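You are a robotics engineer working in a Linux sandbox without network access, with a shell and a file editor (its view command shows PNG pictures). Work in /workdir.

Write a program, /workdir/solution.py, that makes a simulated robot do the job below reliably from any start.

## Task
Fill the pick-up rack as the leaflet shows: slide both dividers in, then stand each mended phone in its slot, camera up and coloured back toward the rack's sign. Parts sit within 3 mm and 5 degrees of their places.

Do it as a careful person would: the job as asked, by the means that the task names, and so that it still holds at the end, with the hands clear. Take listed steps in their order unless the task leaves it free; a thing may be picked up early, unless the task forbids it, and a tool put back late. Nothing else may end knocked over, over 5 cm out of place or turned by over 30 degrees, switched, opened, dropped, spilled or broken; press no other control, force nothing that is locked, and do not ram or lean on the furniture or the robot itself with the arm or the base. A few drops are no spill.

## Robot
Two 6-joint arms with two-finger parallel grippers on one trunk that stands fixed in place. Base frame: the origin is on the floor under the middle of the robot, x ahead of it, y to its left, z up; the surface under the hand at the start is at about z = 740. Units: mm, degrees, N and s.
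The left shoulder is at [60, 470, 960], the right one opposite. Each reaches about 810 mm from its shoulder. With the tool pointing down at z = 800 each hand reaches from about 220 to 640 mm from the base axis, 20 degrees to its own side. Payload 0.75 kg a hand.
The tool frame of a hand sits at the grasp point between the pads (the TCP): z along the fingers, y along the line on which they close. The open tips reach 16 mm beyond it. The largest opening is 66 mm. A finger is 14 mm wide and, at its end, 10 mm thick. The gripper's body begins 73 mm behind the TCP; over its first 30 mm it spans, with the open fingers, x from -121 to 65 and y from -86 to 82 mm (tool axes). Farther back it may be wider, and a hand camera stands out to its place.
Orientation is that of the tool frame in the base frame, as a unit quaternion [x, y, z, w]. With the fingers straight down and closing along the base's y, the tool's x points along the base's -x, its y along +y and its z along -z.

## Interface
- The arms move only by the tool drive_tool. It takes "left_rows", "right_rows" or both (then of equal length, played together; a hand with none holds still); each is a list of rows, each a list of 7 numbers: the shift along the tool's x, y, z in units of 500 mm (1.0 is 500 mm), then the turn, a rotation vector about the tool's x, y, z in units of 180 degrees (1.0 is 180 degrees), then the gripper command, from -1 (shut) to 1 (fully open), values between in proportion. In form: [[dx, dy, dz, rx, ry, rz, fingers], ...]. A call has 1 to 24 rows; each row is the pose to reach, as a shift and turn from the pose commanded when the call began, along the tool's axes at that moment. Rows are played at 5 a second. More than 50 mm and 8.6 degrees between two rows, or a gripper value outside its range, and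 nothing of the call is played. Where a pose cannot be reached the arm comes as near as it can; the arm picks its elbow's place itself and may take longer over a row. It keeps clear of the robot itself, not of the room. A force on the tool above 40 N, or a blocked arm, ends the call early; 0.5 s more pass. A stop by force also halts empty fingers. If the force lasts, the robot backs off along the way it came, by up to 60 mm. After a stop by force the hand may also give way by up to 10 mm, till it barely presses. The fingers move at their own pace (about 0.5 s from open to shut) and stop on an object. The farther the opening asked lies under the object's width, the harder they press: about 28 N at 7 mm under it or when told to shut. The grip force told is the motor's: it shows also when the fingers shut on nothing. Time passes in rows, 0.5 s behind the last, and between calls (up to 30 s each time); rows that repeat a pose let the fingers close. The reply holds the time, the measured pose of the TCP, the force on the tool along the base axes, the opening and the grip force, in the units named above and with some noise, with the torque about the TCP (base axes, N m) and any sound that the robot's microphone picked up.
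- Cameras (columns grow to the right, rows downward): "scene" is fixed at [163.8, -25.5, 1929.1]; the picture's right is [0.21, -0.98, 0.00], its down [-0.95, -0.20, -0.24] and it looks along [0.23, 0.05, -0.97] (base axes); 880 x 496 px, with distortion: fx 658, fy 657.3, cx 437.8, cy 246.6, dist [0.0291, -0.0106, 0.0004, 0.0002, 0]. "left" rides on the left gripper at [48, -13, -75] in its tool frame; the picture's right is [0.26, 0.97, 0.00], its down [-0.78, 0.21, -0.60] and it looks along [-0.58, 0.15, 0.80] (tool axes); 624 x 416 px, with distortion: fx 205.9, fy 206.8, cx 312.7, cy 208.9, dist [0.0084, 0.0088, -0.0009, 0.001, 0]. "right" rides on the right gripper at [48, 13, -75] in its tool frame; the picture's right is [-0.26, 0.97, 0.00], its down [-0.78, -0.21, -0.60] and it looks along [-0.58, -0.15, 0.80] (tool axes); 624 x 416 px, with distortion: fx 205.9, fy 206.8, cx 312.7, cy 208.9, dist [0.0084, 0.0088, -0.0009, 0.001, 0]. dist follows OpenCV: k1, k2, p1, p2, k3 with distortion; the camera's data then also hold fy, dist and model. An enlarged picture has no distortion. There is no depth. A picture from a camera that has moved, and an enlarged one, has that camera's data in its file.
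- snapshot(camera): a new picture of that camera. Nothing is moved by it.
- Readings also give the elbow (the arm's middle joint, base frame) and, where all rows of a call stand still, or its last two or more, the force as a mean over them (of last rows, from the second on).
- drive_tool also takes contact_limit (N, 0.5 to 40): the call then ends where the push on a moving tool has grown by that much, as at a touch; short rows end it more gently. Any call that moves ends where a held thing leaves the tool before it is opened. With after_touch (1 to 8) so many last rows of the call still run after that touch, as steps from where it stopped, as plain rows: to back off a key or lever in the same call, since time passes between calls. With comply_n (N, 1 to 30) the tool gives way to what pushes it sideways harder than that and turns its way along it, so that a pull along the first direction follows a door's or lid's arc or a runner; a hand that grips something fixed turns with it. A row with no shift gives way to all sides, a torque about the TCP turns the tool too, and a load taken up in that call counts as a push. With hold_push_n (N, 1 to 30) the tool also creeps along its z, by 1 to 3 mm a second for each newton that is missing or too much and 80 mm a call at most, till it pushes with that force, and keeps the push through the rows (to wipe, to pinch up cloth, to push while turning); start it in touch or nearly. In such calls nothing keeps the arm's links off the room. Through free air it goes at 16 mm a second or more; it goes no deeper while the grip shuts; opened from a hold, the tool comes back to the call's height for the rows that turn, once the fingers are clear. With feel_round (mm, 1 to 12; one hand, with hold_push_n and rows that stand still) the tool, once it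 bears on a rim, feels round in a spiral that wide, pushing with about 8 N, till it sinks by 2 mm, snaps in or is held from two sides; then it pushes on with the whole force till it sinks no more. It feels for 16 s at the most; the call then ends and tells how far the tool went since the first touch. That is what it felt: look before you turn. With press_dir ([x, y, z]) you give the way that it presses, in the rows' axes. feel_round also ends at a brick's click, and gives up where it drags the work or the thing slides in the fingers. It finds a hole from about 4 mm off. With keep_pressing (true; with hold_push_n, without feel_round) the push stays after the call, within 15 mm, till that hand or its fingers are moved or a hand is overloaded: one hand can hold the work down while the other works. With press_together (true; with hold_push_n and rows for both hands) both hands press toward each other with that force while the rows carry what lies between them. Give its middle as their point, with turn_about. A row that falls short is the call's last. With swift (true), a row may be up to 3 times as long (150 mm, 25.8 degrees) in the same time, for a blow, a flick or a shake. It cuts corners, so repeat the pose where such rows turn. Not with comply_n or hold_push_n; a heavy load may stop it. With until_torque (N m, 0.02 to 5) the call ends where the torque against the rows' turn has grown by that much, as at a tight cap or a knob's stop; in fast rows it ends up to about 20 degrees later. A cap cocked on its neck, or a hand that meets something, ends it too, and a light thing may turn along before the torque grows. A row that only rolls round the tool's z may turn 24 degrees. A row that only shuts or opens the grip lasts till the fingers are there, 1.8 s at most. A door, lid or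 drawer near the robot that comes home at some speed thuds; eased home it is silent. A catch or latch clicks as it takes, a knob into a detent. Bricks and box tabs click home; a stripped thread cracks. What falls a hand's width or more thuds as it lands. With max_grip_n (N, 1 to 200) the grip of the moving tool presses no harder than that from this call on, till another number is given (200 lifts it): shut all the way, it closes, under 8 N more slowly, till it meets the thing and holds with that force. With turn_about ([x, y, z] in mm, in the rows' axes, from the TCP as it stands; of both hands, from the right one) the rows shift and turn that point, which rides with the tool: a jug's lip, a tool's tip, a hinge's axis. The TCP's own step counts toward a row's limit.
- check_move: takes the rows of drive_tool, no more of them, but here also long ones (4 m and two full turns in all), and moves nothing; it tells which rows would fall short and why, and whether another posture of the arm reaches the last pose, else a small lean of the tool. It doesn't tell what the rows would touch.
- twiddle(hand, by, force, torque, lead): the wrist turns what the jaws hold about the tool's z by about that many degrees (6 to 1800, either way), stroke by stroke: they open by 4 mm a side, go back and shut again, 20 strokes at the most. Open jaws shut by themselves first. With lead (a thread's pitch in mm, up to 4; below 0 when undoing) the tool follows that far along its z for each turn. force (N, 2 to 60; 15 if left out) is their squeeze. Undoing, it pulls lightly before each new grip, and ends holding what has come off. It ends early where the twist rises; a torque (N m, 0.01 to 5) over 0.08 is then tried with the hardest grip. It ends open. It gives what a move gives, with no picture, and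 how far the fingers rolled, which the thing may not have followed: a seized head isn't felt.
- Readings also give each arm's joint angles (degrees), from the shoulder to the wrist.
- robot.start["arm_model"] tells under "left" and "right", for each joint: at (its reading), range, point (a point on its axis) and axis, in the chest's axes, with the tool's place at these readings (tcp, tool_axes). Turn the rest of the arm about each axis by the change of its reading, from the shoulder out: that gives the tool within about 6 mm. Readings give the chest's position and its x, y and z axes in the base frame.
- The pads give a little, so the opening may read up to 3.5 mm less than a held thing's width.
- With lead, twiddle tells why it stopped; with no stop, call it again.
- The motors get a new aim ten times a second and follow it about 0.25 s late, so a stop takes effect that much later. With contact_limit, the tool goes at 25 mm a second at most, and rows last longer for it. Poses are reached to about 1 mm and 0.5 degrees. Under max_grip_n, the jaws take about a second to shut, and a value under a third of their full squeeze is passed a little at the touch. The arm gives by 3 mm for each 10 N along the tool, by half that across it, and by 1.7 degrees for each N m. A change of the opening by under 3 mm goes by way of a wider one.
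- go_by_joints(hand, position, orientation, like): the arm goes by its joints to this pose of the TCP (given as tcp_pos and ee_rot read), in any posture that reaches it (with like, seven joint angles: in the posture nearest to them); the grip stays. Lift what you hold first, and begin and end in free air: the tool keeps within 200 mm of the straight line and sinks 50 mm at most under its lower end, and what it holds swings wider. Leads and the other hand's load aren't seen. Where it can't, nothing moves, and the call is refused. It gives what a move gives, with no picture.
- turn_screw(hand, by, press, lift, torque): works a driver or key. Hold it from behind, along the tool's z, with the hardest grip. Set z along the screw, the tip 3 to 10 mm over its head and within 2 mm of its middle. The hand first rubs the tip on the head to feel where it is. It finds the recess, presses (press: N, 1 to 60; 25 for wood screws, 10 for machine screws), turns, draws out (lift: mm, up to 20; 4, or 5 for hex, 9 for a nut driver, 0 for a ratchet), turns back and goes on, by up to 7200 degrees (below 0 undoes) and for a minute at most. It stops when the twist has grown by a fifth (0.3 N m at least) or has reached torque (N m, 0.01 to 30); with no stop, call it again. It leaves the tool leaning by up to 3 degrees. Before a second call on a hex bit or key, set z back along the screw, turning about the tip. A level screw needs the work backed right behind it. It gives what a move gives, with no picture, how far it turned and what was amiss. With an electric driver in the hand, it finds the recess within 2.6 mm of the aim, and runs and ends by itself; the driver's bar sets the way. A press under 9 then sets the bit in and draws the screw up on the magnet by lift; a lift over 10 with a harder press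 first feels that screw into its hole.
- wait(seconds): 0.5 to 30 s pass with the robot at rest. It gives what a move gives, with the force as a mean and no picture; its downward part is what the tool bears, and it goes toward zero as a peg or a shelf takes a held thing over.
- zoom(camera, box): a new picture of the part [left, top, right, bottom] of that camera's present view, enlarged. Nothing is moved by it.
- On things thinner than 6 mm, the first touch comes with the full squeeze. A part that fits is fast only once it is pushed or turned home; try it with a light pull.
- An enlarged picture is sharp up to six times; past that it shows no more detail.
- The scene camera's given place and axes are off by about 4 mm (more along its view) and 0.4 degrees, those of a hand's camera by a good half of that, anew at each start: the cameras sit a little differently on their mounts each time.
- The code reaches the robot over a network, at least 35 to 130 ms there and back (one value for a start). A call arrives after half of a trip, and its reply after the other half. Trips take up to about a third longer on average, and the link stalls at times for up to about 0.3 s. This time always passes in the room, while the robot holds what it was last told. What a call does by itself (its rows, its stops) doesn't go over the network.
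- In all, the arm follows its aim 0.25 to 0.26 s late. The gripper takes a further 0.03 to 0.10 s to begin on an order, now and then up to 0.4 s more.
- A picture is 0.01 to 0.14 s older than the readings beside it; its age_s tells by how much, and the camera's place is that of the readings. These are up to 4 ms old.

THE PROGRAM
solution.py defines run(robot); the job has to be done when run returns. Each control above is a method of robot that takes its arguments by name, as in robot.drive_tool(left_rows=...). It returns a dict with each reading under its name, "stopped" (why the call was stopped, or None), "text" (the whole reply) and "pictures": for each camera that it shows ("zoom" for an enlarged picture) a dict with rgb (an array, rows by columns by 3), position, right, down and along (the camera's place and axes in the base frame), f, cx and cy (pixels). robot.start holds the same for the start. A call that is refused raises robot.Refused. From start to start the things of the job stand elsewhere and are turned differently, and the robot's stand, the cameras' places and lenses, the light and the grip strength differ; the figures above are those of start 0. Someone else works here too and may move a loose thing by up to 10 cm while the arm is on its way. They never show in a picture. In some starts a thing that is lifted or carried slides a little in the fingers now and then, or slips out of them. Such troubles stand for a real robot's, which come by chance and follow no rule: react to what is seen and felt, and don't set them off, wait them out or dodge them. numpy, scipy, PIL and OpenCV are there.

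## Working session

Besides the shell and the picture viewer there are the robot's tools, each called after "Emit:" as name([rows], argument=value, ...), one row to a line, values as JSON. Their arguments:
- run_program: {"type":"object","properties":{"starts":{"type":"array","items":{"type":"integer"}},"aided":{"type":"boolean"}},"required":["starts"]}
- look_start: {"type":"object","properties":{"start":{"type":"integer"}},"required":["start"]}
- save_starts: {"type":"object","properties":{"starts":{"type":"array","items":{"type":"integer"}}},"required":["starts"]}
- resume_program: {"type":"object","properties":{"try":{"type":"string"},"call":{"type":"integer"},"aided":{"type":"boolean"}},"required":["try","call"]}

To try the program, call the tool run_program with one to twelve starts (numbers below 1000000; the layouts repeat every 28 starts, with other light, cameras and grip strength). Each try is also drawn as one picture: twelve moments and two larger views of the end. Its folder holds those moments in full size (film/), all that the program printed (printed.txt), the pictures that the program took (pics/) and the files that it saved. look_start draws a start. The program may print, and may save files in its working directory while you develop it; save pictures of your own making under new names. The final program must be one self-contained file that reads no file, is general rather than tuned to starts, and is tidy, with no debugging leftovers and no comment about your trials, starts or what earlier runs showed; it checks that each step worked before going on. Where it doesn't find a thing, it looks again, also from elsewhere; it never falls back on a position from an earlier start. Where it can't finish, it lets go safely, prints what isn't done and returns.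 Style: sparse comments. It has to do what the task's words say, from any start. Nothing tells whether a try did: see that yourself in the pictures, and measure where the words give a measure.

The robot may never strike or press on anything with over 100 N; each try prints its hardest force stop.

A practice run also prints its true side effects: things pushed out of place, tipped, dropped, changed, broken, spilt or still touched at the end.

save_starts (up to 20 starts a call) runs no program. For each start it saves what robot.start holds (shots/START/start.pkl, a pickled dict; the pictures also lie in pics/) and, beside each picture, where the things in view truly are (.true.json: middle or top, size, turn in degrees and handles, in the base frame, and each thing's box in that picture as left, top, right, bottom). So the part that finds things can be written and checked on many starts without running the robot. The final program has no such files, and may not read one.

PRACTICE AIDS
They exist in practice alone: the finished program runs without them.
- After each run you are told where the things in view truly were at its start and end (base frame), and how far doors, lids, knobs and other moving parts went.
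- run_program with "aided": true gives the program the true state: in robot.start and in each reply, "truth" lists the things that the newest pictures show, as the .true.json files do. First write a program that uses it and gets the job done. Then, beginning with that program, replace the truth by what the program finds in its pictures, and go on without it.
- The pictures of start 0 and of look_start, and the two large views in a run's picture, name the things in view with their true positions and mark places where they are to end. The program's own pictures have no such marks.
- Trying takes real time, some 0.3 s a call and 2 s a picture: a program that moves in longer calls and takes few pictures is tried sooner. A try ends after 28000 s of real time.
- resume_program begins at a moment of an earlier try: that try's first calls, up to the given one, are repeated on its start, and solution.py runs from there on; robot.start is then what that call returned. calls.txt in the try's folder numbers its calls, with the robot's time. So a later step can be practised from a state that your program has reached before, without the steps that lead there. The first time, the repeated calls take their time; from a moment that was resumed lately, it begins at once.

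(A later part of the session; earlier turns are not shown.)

```bash
cd /workdir/dev; sed -n 1,420p p9_job.py
```

```text
# ---------------------------------------------------------------- the hands' skills

CARRY = {"left": [-48, 18, 78, 0, 84], "right": [62, 35, 55, 0, 85]}


def cheapest(costs, fits):
    return next((k for k in np.argsort(costs)[:np.isfinite(costs).sum()] if fits(k)), None)


class Hands:
    def __init__(self, robot):
        self.rig = Rig(robot)
        self.bench = Bench(self.rig)
        self.left, self.right = self.arms = self.rig.left, self.rig.right
        self.rack, self.rng = self.bench.rack, np.random.default_rng(0)
        self.berths = {arm: self.berth(arm) for arm in self.arms}

    def berth(self, arm):
        """Where an empty hand waits: swung outward, as far as it takes to give the scene camera a free view."""
        eye, shoulder = self.rig.cameras["scene"].T[:3, 3], SHOULDER[arm.side]
        rays = lattice(box(215, 700, -580, 480, TABLE, TABLE), 15) - eye
        poses = [pose(rz(np.copysign(swing, shoulder[1])), shoulder) @ pose(ry(180), (325, 0, 70))
                 for swing in (45, 70, 90, 110)]
        return min(poses, key=lambda T: np.sum(Solid(arm_pieces(arm, arm.joints(T))).cast(eye, rays)[0] < 1))

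    def other(self, arm):
        return self.left if arm is self.right else self.right

    def go(self, arm, T, floor=TABLE + 40):
        world = self.bench.world([self.other(arm)], floor=floor)
        x, y = self.bench.edge
        over_table = Solid([box(x + 90, 640, y + 120, 480, 0, 1000)])
        for speed in 0.8 if arm.load else 1, 0.5, 0.4, 0.3, 0.3:
            if not self.rig.drive(arm, find_path(world, arm, arm.joints(T), over_table, self.rng), speed):
                return
            if not arm.stretched():
                break
        raise Trouble(f"the {arm.side} arm was stopped on its way")

    def park(self, arm, floor=TABLE + 40):
        """Out of the way; a load stays over the table."""
        T = arm.tool(np.r_[CARRY[arm.side], arm.q[5]]) if arm.load else self.berths[arm]
        if apart(arm.tool(), T)[0] > 50:
            self.go(arm, T, floor)

    def go_to_view(self, arm, target, distance, wanted):
        """Takes a camera to a roomy place to see a point from; wanted rates joint angles and camera poses."""
        self.park(self.other(arm))
        turn = Rotation.from_euler("ZYZ", self.rng.uniform([-180, 125, -180], [180, 180, 180], (2000, 3)), True)
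        C = np.array([pose(R) for R in turn.as_matrix()]) @ arm.lens
        world = self.bench.world([self.other(arm)])
        for farther in 1, 1.3, 1.7:
            C[:, :3, 3] = target - C[:, :3, :3] @ unit(np.array([0, -0.46, 1])) * distance * farther
            q = arm.joints(C @ inv(arm.lens))
            best = cheapest(strain(q) + duration(q, arm.q) / 30 + wanted(q, C),
                            lambda k: arm_gap(world, arm, q[k], OPEN) > 45)
            if best is not None:
                return self.go(arm, arm.tool(q[best]))
        raise Trouble(f"no place for the {arm.side} camera to look from")

    def look(self, arm, thing, least=0.55):
        """Measures a thing at rest with a hand's camera. The load and the phones in it may hide the rack."""
        here = SimpleNamespace(camera=arm.side, q=arm.q, T=arm.tool() @ arm.lens)
        slack = np.linalg.norm(self.rig.calibration.doubt(here)[3:])
        view = self.bench.zoom(arm.side, self.bench.extent(thing), 14 + 9 * slack)
        fit = self.bench.measure(thing, view)
        if fit.quality >= least:
            self.bench.note(thing, view, fit)
        elif not (thing is self.rack and arm.load and fit.points < 60):
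            raise Trouble(f"the {thing.name} is not where it was")
        return view, fit

    def fit_lens(self, arm):
        """The camera's true place on the hand, from how it sees the fingers."""
        fingers = np.vstack([TIPS * [1, 0, 9], TIPS * [1, 1.6, -1]])
        view = self.rig.zoom(arm.side, apply(arm.tool(), fingers))
        view.blockers = []
        return fit_outline(view, fingers_solid(arm.width), inv(arm.mount), np.diag([2] * 3 + [0.05] * 3),
                           COLOURS["finger"])

    def calibrate(self, arm, thing, distance):
        """Looks at one thing from five different postures; the scene camera shows that it stayed put."""
        lenses, visited, failures, calibration = [], [], 0, self.rig.calibration

        def novelty(q, C):
            if not visited:
                return abs(q[:, 3:] - [0, 80, 0]).sum(1) / 50
            return -np.linalg.norm((q[:, None] - visited) / [20, 20, 30, 30, 15, 80], axis=2).min(1).clip(0, 4)

        above, before = self.bench.from_above(thing)
        calibration.begin(arm, thing, above, before)
        self.bench.note(thing, above, before)
        arm.opening = OPEN
        while len(visited) - failures < 5:
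            self.go_to_view(arm, thing.points().mean(0), distance, novelty)
            visited.append(arm.q)
            if len(lenses) < 3:
                lenses.append(self.fit_lens(arm))
                best = max(lenses, key=lambda fit: fit.quality)
                arm.lens = inv(best.M) if best.quality > 0.5 else arm.mount
            try:
                view, fit = self.look(arm, thing, 0.66 - 0.03 * failures)
                calibration.add(arm, view, fit)
                self.bench.note(thing, view, fit)
            except Trouble:
                failures += 1
                if failures > 3:
                    raise
        self.park(arm)
        after = self.bench.from_above(thing)[1]
        bearings = [unit(apply(fit.M, thing.block).mean(0)) for fit in (before, after)]
        if np.linalg.norm(bearings[0] - bearings[1]) * after.M[2, 3] > 3:
            raise Trouble(f"the {thing.name} has moved")

    def inspect_load(self, arm, free=True):
        """Measures how the load lies in the fingers: as it was seized, slid a little or, in free air, turned far."""
        thing, grasp = arm.load, arm.grasp
        view = self.bench.zoom(arm.side, apply(arm.load_pose(), thing.hull_points), 30)

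        def attempt(slide, turn=0):
            G = arm.seized @ PADS @ pose(ry(turn)) @ inv(PADS)
            root = spread((G @ PADS, [1.2 * slide, 0.8, slide, 3.5 if grasp.width > 20 else 0.6, 1.3 * slide, 0.6]))
            fit = self.bench.fit(thing, view, view.T @ inv(arm.lens) @ inv(G), root)
            between_pads = thing.solid.distance((inv(arm.lens @ fit.M) @ PADS)[:3, 3]) < 6
            return fit._replace(quality=fit.quality * between_pads)

        fit = still = attempt(1)
        if still.points < 25 and not free:
            return
        slid = attempt(6)
        if slid.quality > max(still.quality + 0.04, 0.7 * still.quality + 0.25):
            fit = slid
        if fit.quality < 0.5 and free:
            view = self.bench.zoom(arm.side, apply(arm.tool(), box(-90, 90, -50, 50, -20, 120)))
            turned = max((attempt(7, turn) for turn in range(-80, 81, 20)), key=lambda fit: fit.quality)
            fit = turned if turned.quality > 0.6 else fit
        arm.askew = arm.askew + 1 if fit.quality < 0.35 else 0
        if arm.askew:
            raise Trouble(f"the {thing.name} lies askew in the {arm.side} hand")
        arm.grasp = grasp._replace(G=inv(arm.lens @ fit.M))
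        if fit is not still:
            arm.seized = arm.grasp.G
        thing.pose = arm.load_pose()

    def close_on(self, arm, thing, grasp, look):
        """From the standoff: looks again, moves in and shuts the fingers."""
        clear, wide = overlap(thing.solid, grasp), grasp.width > 20
        depth = bite(grasp.G) if wide and not grasp.final else 7
        tips = TIPS * [1, grasp.opening / OPEN, 1]
        self.rig.line(arm, thing.pose @ grasp.G @ shift(z=-clear - 10))
        look()
        T = thing.pose @ grasp.G

        def miss(back, tolerance):
            return abs((apply(shift(z=back) @ inv(T) @ arm.tool(), tips) - tips) / tolerance).max()

        self.rig.settle(arm, T @ shift(z=-clear), lambda: miss(clear, [4, 1.3 if wide else 2.5, 4]),
                        T @ shift(z=-clear - 12))
        try:
            # A first short step shows whether a fingertip has come down on top of it.
            spare = depth - 7 if depth > 9 else 0
            for back in [clear - 15] * int(clear > 22 + spare) + [spare]:
                self.rig.settle(arm, T @ shift(z=-back), lambda: miss(back, [6, 2.5, 3 if back else 2]), None,
                                0.25, False, 2)
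                if miss(back, [10, 5, np.clip(depth - spare - 2.8, 2, 5) if wide else 5]) > 1:
                    raise Trouble(f"the fingers do not get round the {thing.name}")
            # A deeper hold is firmer, but what the phone lies on may be in the way.
            for back in 0, spare:
                if spare and miss(0, [10, 5, 2.5]) > 1:
                    self.rig.line(arm, T @ shift(z=-back), 0.25, free=False)
            G = inv(thing.pose) @ arm.tool()
            self.rig.grip(arm, 0, ease=True)
            if not arm.holds(grasp):
                raise Trouble(f"the fingers did not get the {thing.name}")
        except Trouble:
            thing.misses.append(T)
            self.let_go(arm, grasp.opening, clear + 25)
            raise
        arm.load, arm.seized, arm.askew = thing, squared(G), 0
        arm.grasp = grasp._replace(G=arm.seized)
        thing.seat, thing.checked, thing.sought, thing.misses = None, False, False, []
        thing.expect(arm.load_pose())

    def let_go(self, arm, opening, distance):
        arm.load = None
        self.rig.grip(arm, opening)
        self.rig.line(arm, arm.tool() @ shift(z=-distance), 0.4, free=False)

    def put_back(self, arm):
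        """Sets a divider down in its stand and a phone on bare table, as low and as level as the grip allows."""
        thing, G, opening = arm.load, arm.grasp.G, arm.grasp.opening
        if thing.solid is DIVIDER:
            P, cost = thing.home @ np.array([pose(rx(lean)) for lean in range(-40, 41, 4)]), 0
            level = apply(thing.home, thing.block)[:, 2].min()
        else:
            tilts = self.rng.normal(size=(5000, 3)) * [1, 1, 0] * self.rng.choice([1, 12, 35], (5000, 1))
            P = np.array([pose(rz(self.rng.uniform(0, 360)) @ rot(tilt) @ ry(self.rng.choice([0, 180])))
                          for tilt in tilts])
            P[:, :2, 3], level = self.rng.uniform(self.bench.edge + 90, [560, 450], (len(P), 2)), TABLE
            cost = 30 * (self.bench.ground_under(apply(P, thing.hull_points), 15) > TABLE).mean(1)
            cost += 14 * (P[:, 2, 2] < 0) + np.linalg.norm(abs(P[:, :2, 3]) - [430, 200], axis=1) / 50
        lowest = apply(P, np.vstack([thing.block, apply(G, hand_model(round(opening)).solid.points)]))[..., 2].min(1)
        P[:, 2, 3] += level + 2 - lowest
        q = arm.joints(np.array([P @ G, shift(z=50) @ P @ G, P @ G @ shift(z=-40)]))
        world, load = self.bench.world([self.other(arm)], floor=TABLE - 30), thing if thing.solid is PHONE else None
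        best = cheapest(cost + strain(q).max(0) + (P[:, 2, 3] - level) / 2,
                        lambda k: arm_gap(world, arm, q[:, k], opening, arm.grasp, load).min() > (12 if load else 0))
        if best is None:
            raise Trouble(f"no way to lay the {thing.name} down")
        self.go(arm, shift(z=50) @ P[best] @ G)
        self.rig.line(arm, P[best] @ G, 0.2, free=False)
        thing.expect(None)
        self.let_go(arm, opening, 40)

    def drag(self, thing):
        """Presses shut fingertips on a phone that is far off or hemmed in and draws it clear; False if it cannot."""
        arm = min(self.arms, key=lambda arm: np.linalg.norm(thing.pose[:3, 3] - SHOULDER[arm.side]))
        world, out = self.bench.world(but=[thing], floor=TABLE - 30), thing.pose[:3, 3] - SHOULDER[arm.side]
        bearing, start = np.degrees(np.arctan2(out[1], out[0])), thing.pose
        moves = np.array([pose(p=-length * rz(bearing + angle)[:, 0])
                          for angle in range(-75, 76, 15) for length in (30, 50)])
        P = moves @ start
        gaps = np.array([world.distance(apply(start + share * (P - start), thing.hull_points)).min(1)
                         for share in (0, 0.3, 0.6, 1)])
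        cost = np.linalg.norm(P[:, :3, 3] - SHOULDER[arm.side], axis=1).clip(620) / 3 + (20 - gaps[-1]).clip(0)
        cost += 20 * (self.bench.ground_under(apply(P, AROUND)) > TABLE).mean(1)
        cost[(gaps[1:].min(0) < np.minimum(gaps[0] - 3, 2)) | (P[:, :2, 3] < self.bench.edge + 50).any(1)] = np.inf
        move = moves[np.argmin(cost + self.rng.uniform(0, 4, len(cost)))]
        options = np.array(list(product((0, 15, -15, 30, -30, 45, -45), (10, 20, 30, 40, 48))))
        T = np.array([pose(rz(bearing) @ ry(180 - tilt), apply(start, [0, y, 0]) + [0, 0, 4]) for y, tilt in options])
        T = T @ shift(-PAD_X - 4, 0, -TIP)
        q = arm.joints(np.array([T, shift(z=50) @ T, move @ T]))
        best = cheapest(strain(q).max(0) + abs(options).sum(1) / 10,
                        lambda k: arm_gap(world, arm, q[:, k], 0).min() > 0)
        if best is None or cost.min() == np.inf:
            return False
        self.park(self.other(arm))
        arm.opening, thing.misses = 0, []
        self.go(arm, shift(z=50) @ T[best])
        self.look(arm, thing)
        T = shift(*(thing.pose - start)[:3, 3]) @ T[best]
        thing.expect(None)
        try:
            self.rig.line(arm, shift(z=5) @ T, 0.3)
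            # Aimed this far below the surface, the soft arm presses with about 10 N.
            self.rig.drive(arm, subdivide(arm.joints(shift(z=-22) @ np.array([T, move @ T])), 1), 0.15, free=False)
        finally:
            self.rig.line(arm, shift(z=55) @ arm.tool(), 0.3, free=False)
        return True

    def in_the_air(self):
        """Many poses of a load over the table, and the place that is best for it."""
        P = np.array([pose(R) for R in Rotation.random(3000, self.rng).as_matrix()])
        middle = np.array([self.bench.edge[0] + 200, 0, 880])
        P[:, :3, 3] = middle + self.rng.uniform([-70, -120, 0], [90, 160, 170], (3000, 3))
        return P, middle

    def show(self, arm):
        """Holds a phone's back up to the scene camera to tell which end has the lenses."""
        self.park(self.other(arm))
        thing, P, world = arm.load, self.in_the_air()[0], self.bench.world([self.other(arm)])
        q = arm.joints(P @ arm.grasp.G)
        eye = unit(self.rig.cameras["scene"].T[:3, 3] - P[:, :3, 3])
        best = cheapest(strain(q) + duration(q, arm.q) / 20 + 15 * (1 - (P[:, :3, 2] * eye).sum(1)),
                        lambda k: arm_gap(world, arm, q[k], OPEN, arm.grasp, thing) > 30)
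        if best is None:
            raise Trouble(f"no way to show the {thing.name}")
        self.go(arm, arm.tool(q[best]))
        self.inspect_load(arm)
        thing.expect(arm.load_pose(), ROUGH)
        view, fit = self.bench.from_above(thing)
        turn = thing.weigh_ends(camera_end(view, fit.M))
        arm.seized, arm.grasp = turn @ arm.seized, arm.grasp._replace(G=turn @ arm.grasp.G)
        thing.end += 0.4

    def meeting(self, giver, taker, grasp):
        """A pose of the load over the table that both hands reach with ease, or None."""
        (P, middle), world = self.in_the_air(), self.bench.world()
        for scale in 1, 0.5, 0:
            q = [arm.joints(np.array([P @ G, P @ G @ shift(z=-STANDOFF)]))
                 for arm, G in ((giver, giver.grasp.G), (taker, grasp.G))]
            cost = strain(q[0]).max(0) + strain(q[1]).max(0) + duration(q[0][0], giver.q) / 12
            cost += np.linalg.norm((P[:, :3, 3] - middle) / [70, 150, 50], axis=1)
            best = np.argsort(cost)[:80]
            gap = np.minimum(arm_gap(world, giver, q[0][:, best], OPEN, giver.grasp, giver.load),
                             arm_gap(world, taker, q[1][:, best], OPEN)).min(0)
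            a, b = (bone_points(arm.bones(angles[0, best])) for arm, angles in zip((giver, taker), q))
            gap = np.minimum(gap, np.linalg.norm(a[:, :, None] - b[:, None], axis=3).min((1, 2)) - 2 * BONE)
            cost = cost[best] + np.where(gap > 20, np.clip(50 - gap, 0, 50) / 8, np.inf)
            P = P[best[np.argsort(cost)[:min(10, np.isfinite(cost).sum())]]]
            if not len(P) or not scale:
                return P[0] if len(P) else None
            steps = self.rng.normal(size=(60, 6)) * scale * [25, 25, 25, 10, 10, 10]
            P = np.concatenate([P] + [P @ twist(step) for step in steps])


# ---------------------------------------------------------------- the job


def entry(thing):
    """How far over its seat a thing is just clear of the rack."""
    if thing.solid is DIVIDER:
        return STEPS[0] - GROOVE_FLOOR
    row = SLOT_Y.index(thing.place[1, 3])
    return STEPS[row] - SLOT_FLOORS[row]


def seating(thing, grasps):
    """The tool's poses over a slot and on its way back, in the rack's frame."""
    seated = thing.place @ np.array([grasp.G for grasp in grasps])
    return np.array([shift(z=z) @ seated for z in (0, entry(thing), entry(thing) + 25)] + [seated @ shift(z=-35)])


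def crowding(world, T, grasp, least=-1.5):
    gap = hand_gap(world, T, grasp.width + 8, 4).min()
    return max(7 - gap, 0) + 5 * max(2 - gap, 0) if gap > least else np.inf


class Job(Hands):
    drawn = False

    def final_costs(self, thing, grasps, least=-1.5):
        """What it costs the right hand to seat a thing with each of these grasps."""
        world, T = self.bench.world(but=[thing], floor=TABLE), self.rack.pose @ seating(thing, grasps)
        cost = strain(self.right.joints(T)).max(0)
        for k in np.flatnonzero(np.isfinite(cost)):
            cost[k] += crowding(world, T[:, k], grasps[k], least)
        return cost

    def rack_costs(self, poses):
        """How hard the awkward slots are to fill, for each of these poses of the empty rack."""
        pieces, total = list(RACK.corners), 0
        for thing in sum(self.steps(), []):
            grasps = DIVIDER_GRASPS if thing.solid is DIVIDER else FINALS
            T, world = seating(thing, grasps), Solid(pieces)
            cost = np.array([grasp.cost + crowding(world, T[:, k], grasp) for k, grasp in enumerate(grasps)])
            T, cost = T[:, cost < 40], cost[cost < 40]
            total += (cost + strain(self.right.joints(poses[:, None, None] @ T)).max(1)).min(1).clip(8, 120) - 8
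            pieces.append(apply(thing.place, thing.block))
        return total

    def handier_pose(self):
        """A pose close by for the empty rack, if its slots are much easier to reach there."""
        steps = [(x, y, turn) for x, y, turn in product(*[range(-36, 37, 12)] * 2, range(-18, 19, 6))
                 if np.hypot(x, y) < 37]
        steps = np.array(sorted(steps, key=np.linalg.norm))
        P = np.array([shift(x, y) @ self.rack.pose @ pose(rz(turn)) for x, y, turn in steps])
        world = self.bench.world(but=[self.rack] + self.bench.riders(self.rack), floor=TABLE - 30)
        points = apply(P, self.rack.hull_points)
        gap, inset = world.distance(points).min(1), (points[..., :2] - self.bench.edge).min((1, 2))
        cost = self.rack_costs(P) + np.linalg.norm(steps, axis=1) / 12
        cost[(gap < min(gap[0], 15)) | (inset < min(inset[0], 0))] = np.inf
        return P[cost.argmin()] if cost.min() < cost[0] - 12 else None

    def draw_rack_near(self):
        """Slides the rack by the top of its back wall: once at most, and only while it holds no phone."""
        if self.drawn or any(phone.seat is not None for phone in self.bench.phones):
            return
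        goal = self.handier_pose()
        if goal is None:
            return
        arm, wall = self.right, Thing("rack's back wall", WALL, "rack")
        ends = np.array([self.rack.pose, goal]) @ WALL_PLACE
        T = ends[:, None] @ np.array([grasp.G for grasp in WALL_GRASPS])
        q, world = arm.joints(np.vstack([T, T @ shift(z=-STANDOFF)])), self.bench.world(but=[self.rack])
        best = cheapest(strain(q).max(0) + abs(q[1] - q[0]).max(1) / 10 + [grasp.cost for grasp in WALL_GRASPS],
                        lambda k: arm_gap(world, arm, q[::2, k], 30).min() > 10)
        if best is None:
            return

        def look():
            self.look(arm, self.rack, 0.45)
            wall.expect(self.rack.pose @ WALL_PLACE)

        grasp = WALL_GRASPS[best]
        self.park(self.left)
        arm.opening = grasp.opening
        self.go(arm, T[0, best] @ shift(z=-STANDOFF))
        look()
        self.close_on(arm, wall, grasp, look)
        self.drawn = True
        try:
            self.rig.line(arm, shift(z=1) @ pose(rz(heading(goal) - heading(self.rack.pose)), goal[:3, 3])
                          @ shift(*-self.rack.pose[:3, 3]) @ arm.tool(), 0.15, free=False)
        finally:
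            self.rack.pose = levelled(arm.tool() @ inv(arm.grasp.G) @ inv(WALL_PLACE))
            self.let_go(arm, grasp.opening, 60)
        self.recover()

    def ground_costs(self, T, bites):
        """For picking poses: the hand's body must clear the ground, and a fingertip may land on a mat's block."""
        body, heels = apply(T, hand_model(OPEN).body), apply(T, HEELS)
        room = (body[..., 2] - self.bench.ground_under(body, 8)).min(1)
        blocked = (np.minimum(self.bench.ground_under(heels), MAT) - heels[..., 2]).max(1).clip(0)
        return np.where(room > 0, (8 - room).clip(0) / 1.5, np.inf) + 2 * (5.5 - bites + blocked).clip(0, 4)

    def choose_grasp(self, thing, keep=None):
        """The arm and grasp that make for the easiest way from where a thing lies to its place."""
        divider = thing.solid is DIVIDER
        grasps = DIVIDER_GRASPS if divider else top_grasps(thing.pose)
        to_go = None if divider else costs_to_go(self.final_costs(thing, FINALS))
        G = np.array([grasp.G for grasp in grasps]).reshape(-1, 4, 4)
        T, options = thing.pose @ G, []
        own = np.array([grasp.cost for grasp in grasps]) + thing.miss_costs(T)
        own += self.final_costs(thing, grasps) if divider else self.ground_costs(T, bite(G))
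        for arm in [self.right] if divider else self.arms:
            q = arm.joints(np.array([T, T @ shift(z=-STANDOFF)]))
            cost = strain(q).max(0) + own + (0 if divider else (to_go[arm.side] + TAKE_COSTS).min())
            if keep:
                cost += np.minimum(abs(q[0] - keep[1]).max(1) / 6, 6) if arm is keep[0] else 6
            options += [(cost[k], arm, grasps[k], q[:, k]) for k in np.flatnonzero(np.isfinite(cost))]
        world, best = self.bench.world(but=[thing], floor=TABLE - 30), (np.inf, None, None)
        for cost, arm, grasp, q in sorted(options, key=lambda option: option[0]):
            if cost >= best[0]:
                break
            gap = arm_gap(world, arm, q, grasp.opening).min()
            if gap < 0.5 and arm_gap(world, arm, q, grasp.opening, spare=0).min() < (-3 if keep else -6):
                continue
```

```bash
cd /workdir/dev; sed -n 420,830p p9_job.py
```

```text
                continue
            cost += max(8 - gap, 0) / 1.5 + 3 * max(2 - gap, 0)
            if not divider and cost < best[0]:
                rest = to_go[arm.side] - (to_go[arm.side] + TAKE_COSTS).min()
                cost += (meeting_costs(grasp, cost + rest + TAKE_COSTS < best[0]) + rest).min()
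            if cost < best[0]:
                best = cost, arm, grasp
        if best[0] == np.inf and (divider or to_go["left"].min() == np.inf):
            raise Trouble(f"no way to take the {thing.name} to its place")
        return best[1:]

    def go_beside(self, thing):
        """Takes the right hand's camera to where it sees the side of a divider."""
        others = [apply(inv(thing.pose), t.pose[:3, 3]) for t in self.bench.resting(thing) if t.solid is DIVIDER]
        sides = [-np.sign(p[0]) for p in others if np.linalg.norm(p) < 70] or [1, -1]

        def wanted(q, C):
            across = unit(apply(inv(thing.pose), C[:, :3, 3]))[:, 0]
            return 20 * np.clip(0.6 - np.max([side * across for side in sides], 0), 0, 1)

        self.go_to_view(self.right, thing.points().mean(0), 240, wanted)

    def go_in_front(self, aside):
        """Takes the right hand's camera to where it sees the phones' backs, with the rack across the picture."""
        middle = self.rack.pose @ shift(z=95)

        def wanted(q, C):
            C = inv(middle) @ C
            return 12 * np.linalg.norm(unit(C[:, :3, 3]) - [aside, -0.5, 0.85], axis=1) + 6 * abs(C[:, 0, 1])

        self.go_to_view(self.right, middle[:3, 3], 255, wanted)

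    def view_divider(self, thing):
        """Tells its high end from its low end."""
        self.go_beside(thing)
        view = self.bench.zoom("right", thing.points(), 30)
        fit = max((self.bench.fit(thing, view, thing.pose @ pose(rz(flip)), np.diag(STANDING)) for flip in (0, 180)),
                  key=lambda fit: fit.quality)
        if fit.quality < 0.45:
            raise Trouble(f"the {thing.name} is not where it was")
        self.bench.note(thing, view, fit)

    def sight(self, arm, thing, grasp):
        try:
            view, fit = self.look(arm, thing)
        except Trouble:
            thing.misses.append(thing.pose @ grasp.G)
            thing.blanks.append(thing.pose)
            raise
        thing.blanks = []
        if thing.solid is PHONE:
            thing.weigh_ends(camera_end(view, fit.M))

    def pick(self, thing):
        if thing.solid is DIVIDER:
            self.view_divider(thing)
        else:
            self.bench.survey_ground(self.bench.overview())
        keep = None
        for _ in range(4):
            arm, grasp = self.choose_grasp(thing, keep)
            if thing.solid is PHONE and (arm is None or len(thing.misses) > 3) and self.drag(thing):
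                return
            if arm is None:
                raise Trouble(f"the {thing.name} is out of reach")
            T = thing.pose @ grasp.G @ shift(z=-STANDOFF)
            distance, angle = apart(arm.tool(), T)
            if keep and distance < 25 and angle < 15:
                break
            self.park(self.other(arm))
            arm.opening = grasp.opening
            if thing.misses and not keep and thing.solid is PHONE:
                self.go_to_view(arm, thing.pose[:3, 3], 190, lambda q, C: 8 * C[:, 2, 2])
            else:
                self.go(arm, T)
            self.sight(arm, thing, grasp)
            keep = arm, arm.joints(thing.pose @ grasp.G)
        else:
            raise Trouble(f"no steady view of the {thing.name}")
        thing.home = thing.pose if thing.home is None else thing.home
        self.close_on(arm, thing, grasp, lambda: self.look(arm, thing, 0.5))
        self.rig.line(arm, shift(z=45) @ arm.tool(), 0.4, free=False)
        self.inspect_load(arm)

    def hand_over(self, giver):
        taker, thing = self.other(giver), giver.load
        self.park(taker)
        for _ in range(3):
            to_go = costs_to_go(self.final_costs(thing, FINALS))[giver.side]
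            cost = meeting_costs(giver.grasp, np.isfinite(to_go)) + to_go
            plans = ((TAKES[k], self.meeting(giver, taker, TAKES[k])) for k in np.argsort(cost)[:8] if cost[k] < np.inf)
            grasp, P = next((plan for plan in plans if plan[1] is not None), (None, None))
            if grasp is None:
                raise Trouble(f"no way to pass the {thing.name} on")
            planned = giver.grasp.G
            self.go(giver, P @ planned)
            self.inspect_load(giver)
            if apart(planned, giver.grasp.G)[0] < 8:
                break
        thing.expect(giver.load_pose(), np.array([4, 4, 4, 2, 2, 2.0]))
        taker.opening = grasp.opening
        self.go(taker, thing.pose @ grasp.G @ shift(z=-STANDOFF))
        self.look(taker, thing, 0.45)
        self.close_on(taker, thing, grasp, lambda: self.look(taker, thing, 0.45))
        self.let_go(giver, giver.grasp.opening, STANDOFF)
        self.inspect_load(taker)

    def over(self, thing, offset, lean=0.0):
        """The tool's pose that holds the load so far off its seat, in the rack's axes, leaning toward the sign."""
        return self.rack.pose @ shift(*offset) @ thing.place @ pose(rx(lean)) @ self.right.grasp.G

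    def foot_error(self, thing, T):
        """How far the ends of the load's foot are from where this pose of the tool would have them."""
        foot = np.array([[0, -52, 0], [0, 52, 0]] if thing.solid is DIVIDER else [[-22, -62.5, 0], [22, -62.5, 0]])
        foot = apply(inv(self.right.grasp.G), foot)
        return (apply(self.right.tool(), foot) - apply(T, foot)) @ self.rack.pose[:3, :3]

    def hover(self, thing, T, tolerance, free):
        self.rig.settle(self.right, T, lambda: abs(self.foot_error(thing, T) / tolerance).max(), shift(z=11) @ T,
                        0.3, free)

    def lower(self, thing, T, patience):
        """One step down; False if the load bears on something. Long steps against a rim would tip the rack."""
        self.rig.line(self.right, T, 0.25, free=False)
        short = self.foot_error(thing, T)[:, 2].mean() - patience
        return short < (2.5 if self.right.upward_force > max(self.right.drags) + 3 else 7.5)

    def insert(self, thing):
        arm, rim, divider = self.right, entry(thing), thing.solid is DIVIDER
        self.park(self.left)
        self.go(arm, self.over(thing, (0, 0, rim + 25)))
        for attempt, (across, along) in enumerate(((0, 0), (0, 1.5), (1.5, 1), (-1.5, 2), (0, 3))):
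            self.inspect_load(arm)
            self.look(arm, self.rack, 0.4)
            if self.final_costs(thing, [arm.grasp], -4)[0] == np.inf:
                arm.grasp = arm.grasp._replace(final=False)
                return
            if divider:
                # It clears the back wall, then rides down it, leaning so that its toe clears the front wall.
                lean = 2.5 + along
                steps = [self.over(thing, (across, -3 - along, rim + z), lean) for z in (6, -10, -18)]
                steps += [self.over(thing, (0, 2 + along, z), lean) for z in (52, 33, 26, 18)]
                steps.append(self.over(thing, (0, 0, 6), 1))
            else:
                steps = [self.over(thing, (0, across, z)) for z in (rim + 8, rim - 8, rim - 16)]
                steps.append(self.over(thing, (0, 0, 6)))
            self.hover(thing, steps[0], [0.9, 2.2, 3.5] if divider else [3, 1.2, 3.5], True)
            if all(self.lower(thing, step, attempt / 2) for step in steps[1:]):
                return self.seat(thing)
            self.rig.line(arm, shift(z=17) @ steps[0], 0.3, free=False)
        arm.grasp = arm.grasp._replace(final=not divider)
        raise Trouble(f"the {thing.name} does not go in")

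    def seat(self, thing, by_sight=True):
        """Sets the load down in the middle of its slot, lets go and measures how it stands."""
        arm, phone = self.right, thing.solid is PHONE

        def error():
            return self.foot_error(thing, self.over(thing, (0, 0, 0))).mean(0)

        for attempt in range(4 if phone else 1):
            if phone:
                if by_sight:
                    self.inspect_load(arm, free=False)
                    self.look(arm, self.rack, 0.36)
                    if (abs(error()[:2]) > [14, 7]).any():
                        raise Trouble(f"the {thing.name} seems to be beside its slot")
                if attempt and abs(error() / [0.9, 1.3, 4]).max() < 1 + 0.3 * attempt:
                    break
                self.hover(thing, self.over(thing, (0, 0, 5)), [0.9, 1.5, 4], False)
            self.rig.line(arm, self.over(thing, (0, 0, -2.5)), 0.2, free=False)
        if error()[2] > 8:
            raise Trouble(f"the {thing.name} does not go home")
        thing.seat = inv(self.rack.pose) @ arm.load_pose()
        thing.expect(arm.load_pose())
        self.let_go(arm, self.release_opening(thing, arm.grasp), 45)
        self.review(thing)

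    def release_opening(self, thing, grasp):
        """An opening that leaves the fingers about as much room outside as inside."""
        world, T = self.bench.world(but=[thing], floor=TABLE), thing.pose @ grasp.G
        extra = max(e for e in (10, 14, 18) if e == 10 or hand_gap(world, T, grasp.width + e, 0) > e / 2 - 2.5)
        return min(grasp.width + extra, OPEN)

    def check(self, thing, view):
        """A thing's pose in the rack, by a picture in which the rack has just been measured; None if it is unseen."""
        home = self.rack.pose @ thing.place
        if thing.solid is DIVIDER:
            fit = self.bench.fit(thing, view, home, np.diag([0.6, 1.2, 2, 0.6, 0.8, 0.4]))
        else:
            # A phone either stands upright or has tipped over against one wall of its slot.
            foot = home @ shift(np.clip((thing.seat - thing.place)[0, 3], -10, 10), -62.5)
            fit, *tipped = (self.bench.fit(thing, view, foot @ pose(rx(lean), (0, 0, -0.3 * lean)) @ shift(y=62.5),
                                           spread((shift(y=-62.5), [3.5, 0.3, 1.2, 0.2 + abs(lean) / 5, 0.6, 0.2])))
                            for lean in (0, 5, -5))
            fit = max([fit] + [f for f in tipped if f.quality > fit.quality + 0.08], key=lambda f: f.quality)
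        return inv(self.rack.pose) @ view.T @ fit.M if fit.quality > 0.55 else None

    def rack_views(self, thing):
        """Pictures in which the rack has been measured, each from another side."""
        for aside in 0, 0.4, -0.4:
            if thing.solid is DIVIDER:
                self.go_beside(thing)
            else:
                self.go_in_front(aside)
            yield self.look(self.right, self.rack, 0.45)[0]
            if thing.solid is PHONE and not aside:
                for arm in self.arms:
                    self.park(arm)
                yield from filter(None, [self.bench.survey_rack()])

    def review(self, thing):
        """Measures a thing in the rack, and the phones that a hand may have brushed, till two sightings agree."""
        def gap(pair):
            return np.dot(apart(*pair), [1, 0.4])

        thing.checked = False
        sightings = {t: [t.seat] * t.checked for t in self.bench.riders(self.rack) if t is thing or t.solid is PHONE}
        unseen = set(sightings)
        for view in self.rack_views(thing):
            for each, seats in list(sightings.items()):
                seat = self.check(each, view)
                if seat is not None:
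                    seats.append(seat)
                    unseen.discard(each)
                    pair = min(combinations(seats, 2), key=gap, default=(seat, seat))
                    each.seat = between(*pair, 0.5) if gap(pair) < 3 else seat
                    each.expect(self.rack.pose @ each.seat)
                    if len(seats) > 1 and gap(pair) < 1.7:
                        del sightings[each]
            if not sightings:
                break
        for each in self.bench.riders(self.rack):
            if each is thing or each.solid is PHONE:
                each.checked = each not in unseen
        if not thing.checked:
            thing.pose = thing.seat = None
            raise Trouble(f"the {thing.name} does not stand in its slot")

    def straighten(self, thing):
        """Takes hold of a thing in its slot, shifts it by what it was seen to be off and sets it down again."""
        arm, grasps = self.right, DIVIDER_GRASPS if thing.solid is DIVIDER else TAKES[len(RELAYS):]
        cost = self.final_costs(thing, grasps) + [grasp.cost for grasp in grasps]
        if cost.min() == np.inf:
            raise Trouble(f"no room to take the {thing.name} again")
        T = thing.pose @ np.array([grasp.G for grasp in grasps])
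        grasp = grasps[np.argmin(cost + thing.miss_costs(T) + duration(arm.joints(T), arm.q) / 4)]
        grasp = grasp._replace(opening=self.release_opening(thing, grasp))
        self.park(self.left)
        arm.opening = grasp.opening
        self.go(arm, thing.pose @ grasp.G @ shift(z=-50))
        self.close_on(arm, thing, grasp, lambda: self.look(arm, thing, 0.45))
        self.rig.line(arm, shift(z=5) @ arm.tool(), 0.25, free=False)
        self.seat(thing, by_sight=False)

    def place(self, thing):
        """Does whatever is left to do, from wherever the thing is."""
        again, phone = 0, thing.solid is PHONE
        for _ in range(16):
            holder = self.bench.holder(thing)
            if holder and (holder.askew > 1 or not phone and not holder.grasp.final):
                self.put_back(holder)
                self.recover()
            elif holder and phone and thing.end < 1:
                self.show(holder)
            elif holder is self.right and holder.grasp.final:
                self.insert(thing)
            elif holder:
                self.hand_over(holder)
            elif thing.pose is None:
                self.search(thing)
            elif thing.seat is None:
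                self.pick(thing)
            elif not thing.checked:
                self.review(thing)
            elif thing.in_place(2.1 + 0.2 * again if phone else 3, 3.5):
                return
            else:
                again += 1
                self.straighten(thing)
        raise Trouble(f"the {thing.name} does not come to its place")

    def search(self, thing):
        """Looks for a thing on the table, then with the hands' cameras. Once handled, it may be face down or seated."""
        def found(camera):
            top, sides = self.bench.overview(camera), 1 + (thing.solid is PHONE and thing.home is not None)
            return any(self.bench.find(thing, top, face_down=side) for side in range(sides))

        for arm in self.arms:
            self.park(arm)
        if found("scene"):
            return
        if thing.home is not None and not thing.sought:
            thing.seat, thing.pose, thing.sought = thing.place, self.rack.pose @ thing.place, True
            return self.review(thing)
        for arm, side in (self.right, -1), (self.left, 1):
            for x, y in () if arm.load else ((480, 120), (480, 400)):
                self.go_to_view(arm, np.array([x, side * y, TABLE]), 330, lambda q, C: 10 * C[:, 2, 2])
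                if found(arm.side):
                    return
        thing.blanks = []
        raise Trouble(f"the {thing.name} is not to be seen")

    def back_off(self):
        """Draws a load straight out of the rack, and empty fingers straight back from what they are near."""
        for arm in sorted(self.arms, key=lambda arm: arm.load is not None):
            try:
                if arm.load:
                    rise = self.over(arm.load, (0, 0, entry(arm.load) + 25))[:3, 3] - arm.tool()[:3, 3]
                    if arm is self.right and np.linalg.norm(rise[:2]) < 80 and rise[2] > 5:
                        self.rig.line(arm, shift(z=rise[2]) @ arm.tool(), 0.3, free=False)
                elif arm_gap(self.bench.world([self.other(arm)]), arm, arm.q, arm.width) < 15:
                    self.let_go(arm, min(max(arm.opening, arm.width + 10, 18), OPEN), 50)
            except Trouble as trouble:
                print(f"Backing off another way: {trouble}.")
            self.park(arm)

    def recover(self):
        self.back_off()
        self.bench.survey()

    def persist(self, step, *things):
        for attempt in range(6):
            try:
                if attempt:
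                    self.recover()
                return step(*things)
            except (Trouble, ValueError) as trouble:
                if attempt == 5:
                    raise Trouble(trouble)
                print(f"Trying again: {trouble}.")

    def calibrate_on_best(self, arm):
        bright = [t for t in self.bench.resting() if t.solid is PHONE and t.colour != "black"]
        if arm is self.right and self.rack.pose is not None:
            self.calibrate(arm, self.rack, 300)
        elif bright:
            handy = [400, SHOULDER[arm.side][1] / 2]
            self.calibrate(arm, min(bright, key=lambda t: np.linalg.norm(t.pose[:2, 3] - handy)), 210)
        else:
            raise Trouble("no phone is to be seen")

    def prepare(self):
        for arm in self.right, self.left:
            self.rig.anchor(arm)
            self.park(arm, TABLE + 120)
        self.bench.survey()

    def steps(self):
        """The leaflet's steps; within each, what stands farthest comes first."""
        def reach(thing):
            return np.linalg.norm((self.rack.pose @ thing.place)[:2, 3] - SHOULDER["right"][:2])

        return [sorted(step, key=reach, reverse=True) for step in [self.bench.dividers] + self.bench.rows]

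    def work(self):
        self.persist(self.prepare)
        for arm in self.right, self.left:
            self.persist(self.calibrate_on_best, arm)
        self.persist(self.bench.survey)
        if self.rack.pose is None:
            self.persist(self.search, self.rack)
        for number in 3 * [0, 1, 2, 3]:
            self.attempt(self.draw_rack_near)
            for thing in 3 * self.steps()[number]:
                if not thing.in_place(2.4 if thing.solid is PHONE else 3, 4):
                    self.attempt(self.place, thing)
            if not all(divider.checked for divider in self.bench.dividers):
                raise Trouble("the dividers are not in")

    def attempt(self, step, *things):
        try:
            self.persist(step, *things)
        except Trouble as trouble:
            print(f"Leaving it for now: {trouble}.")
            self.leave()

    def leave(self):
        """Empties the hands and takes them clear."""
        try:
            self.persist(self.empty_hands)
        except Trouble as trouble:
            print(f"The hands are not clear: {trouble}.")

    def empty_hands(self):
        self.back_off()
        for arm in self.arms:
            if arm.load:
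                self.put_back(arm)
                self.recover()


def run(robot):
    job = Job(robot)
    try:
        job.work()
    except Trouble as trouble:
        print(f"Giving up: {trouble}.")
    job.leave()
    undone = [thing.name for thing in job.bench.dividers + job.bench.phones if not thing.in_place()]
    print("Not in place: " + ", ".join(undone) + "." if undone else "The rack is filled.")
```

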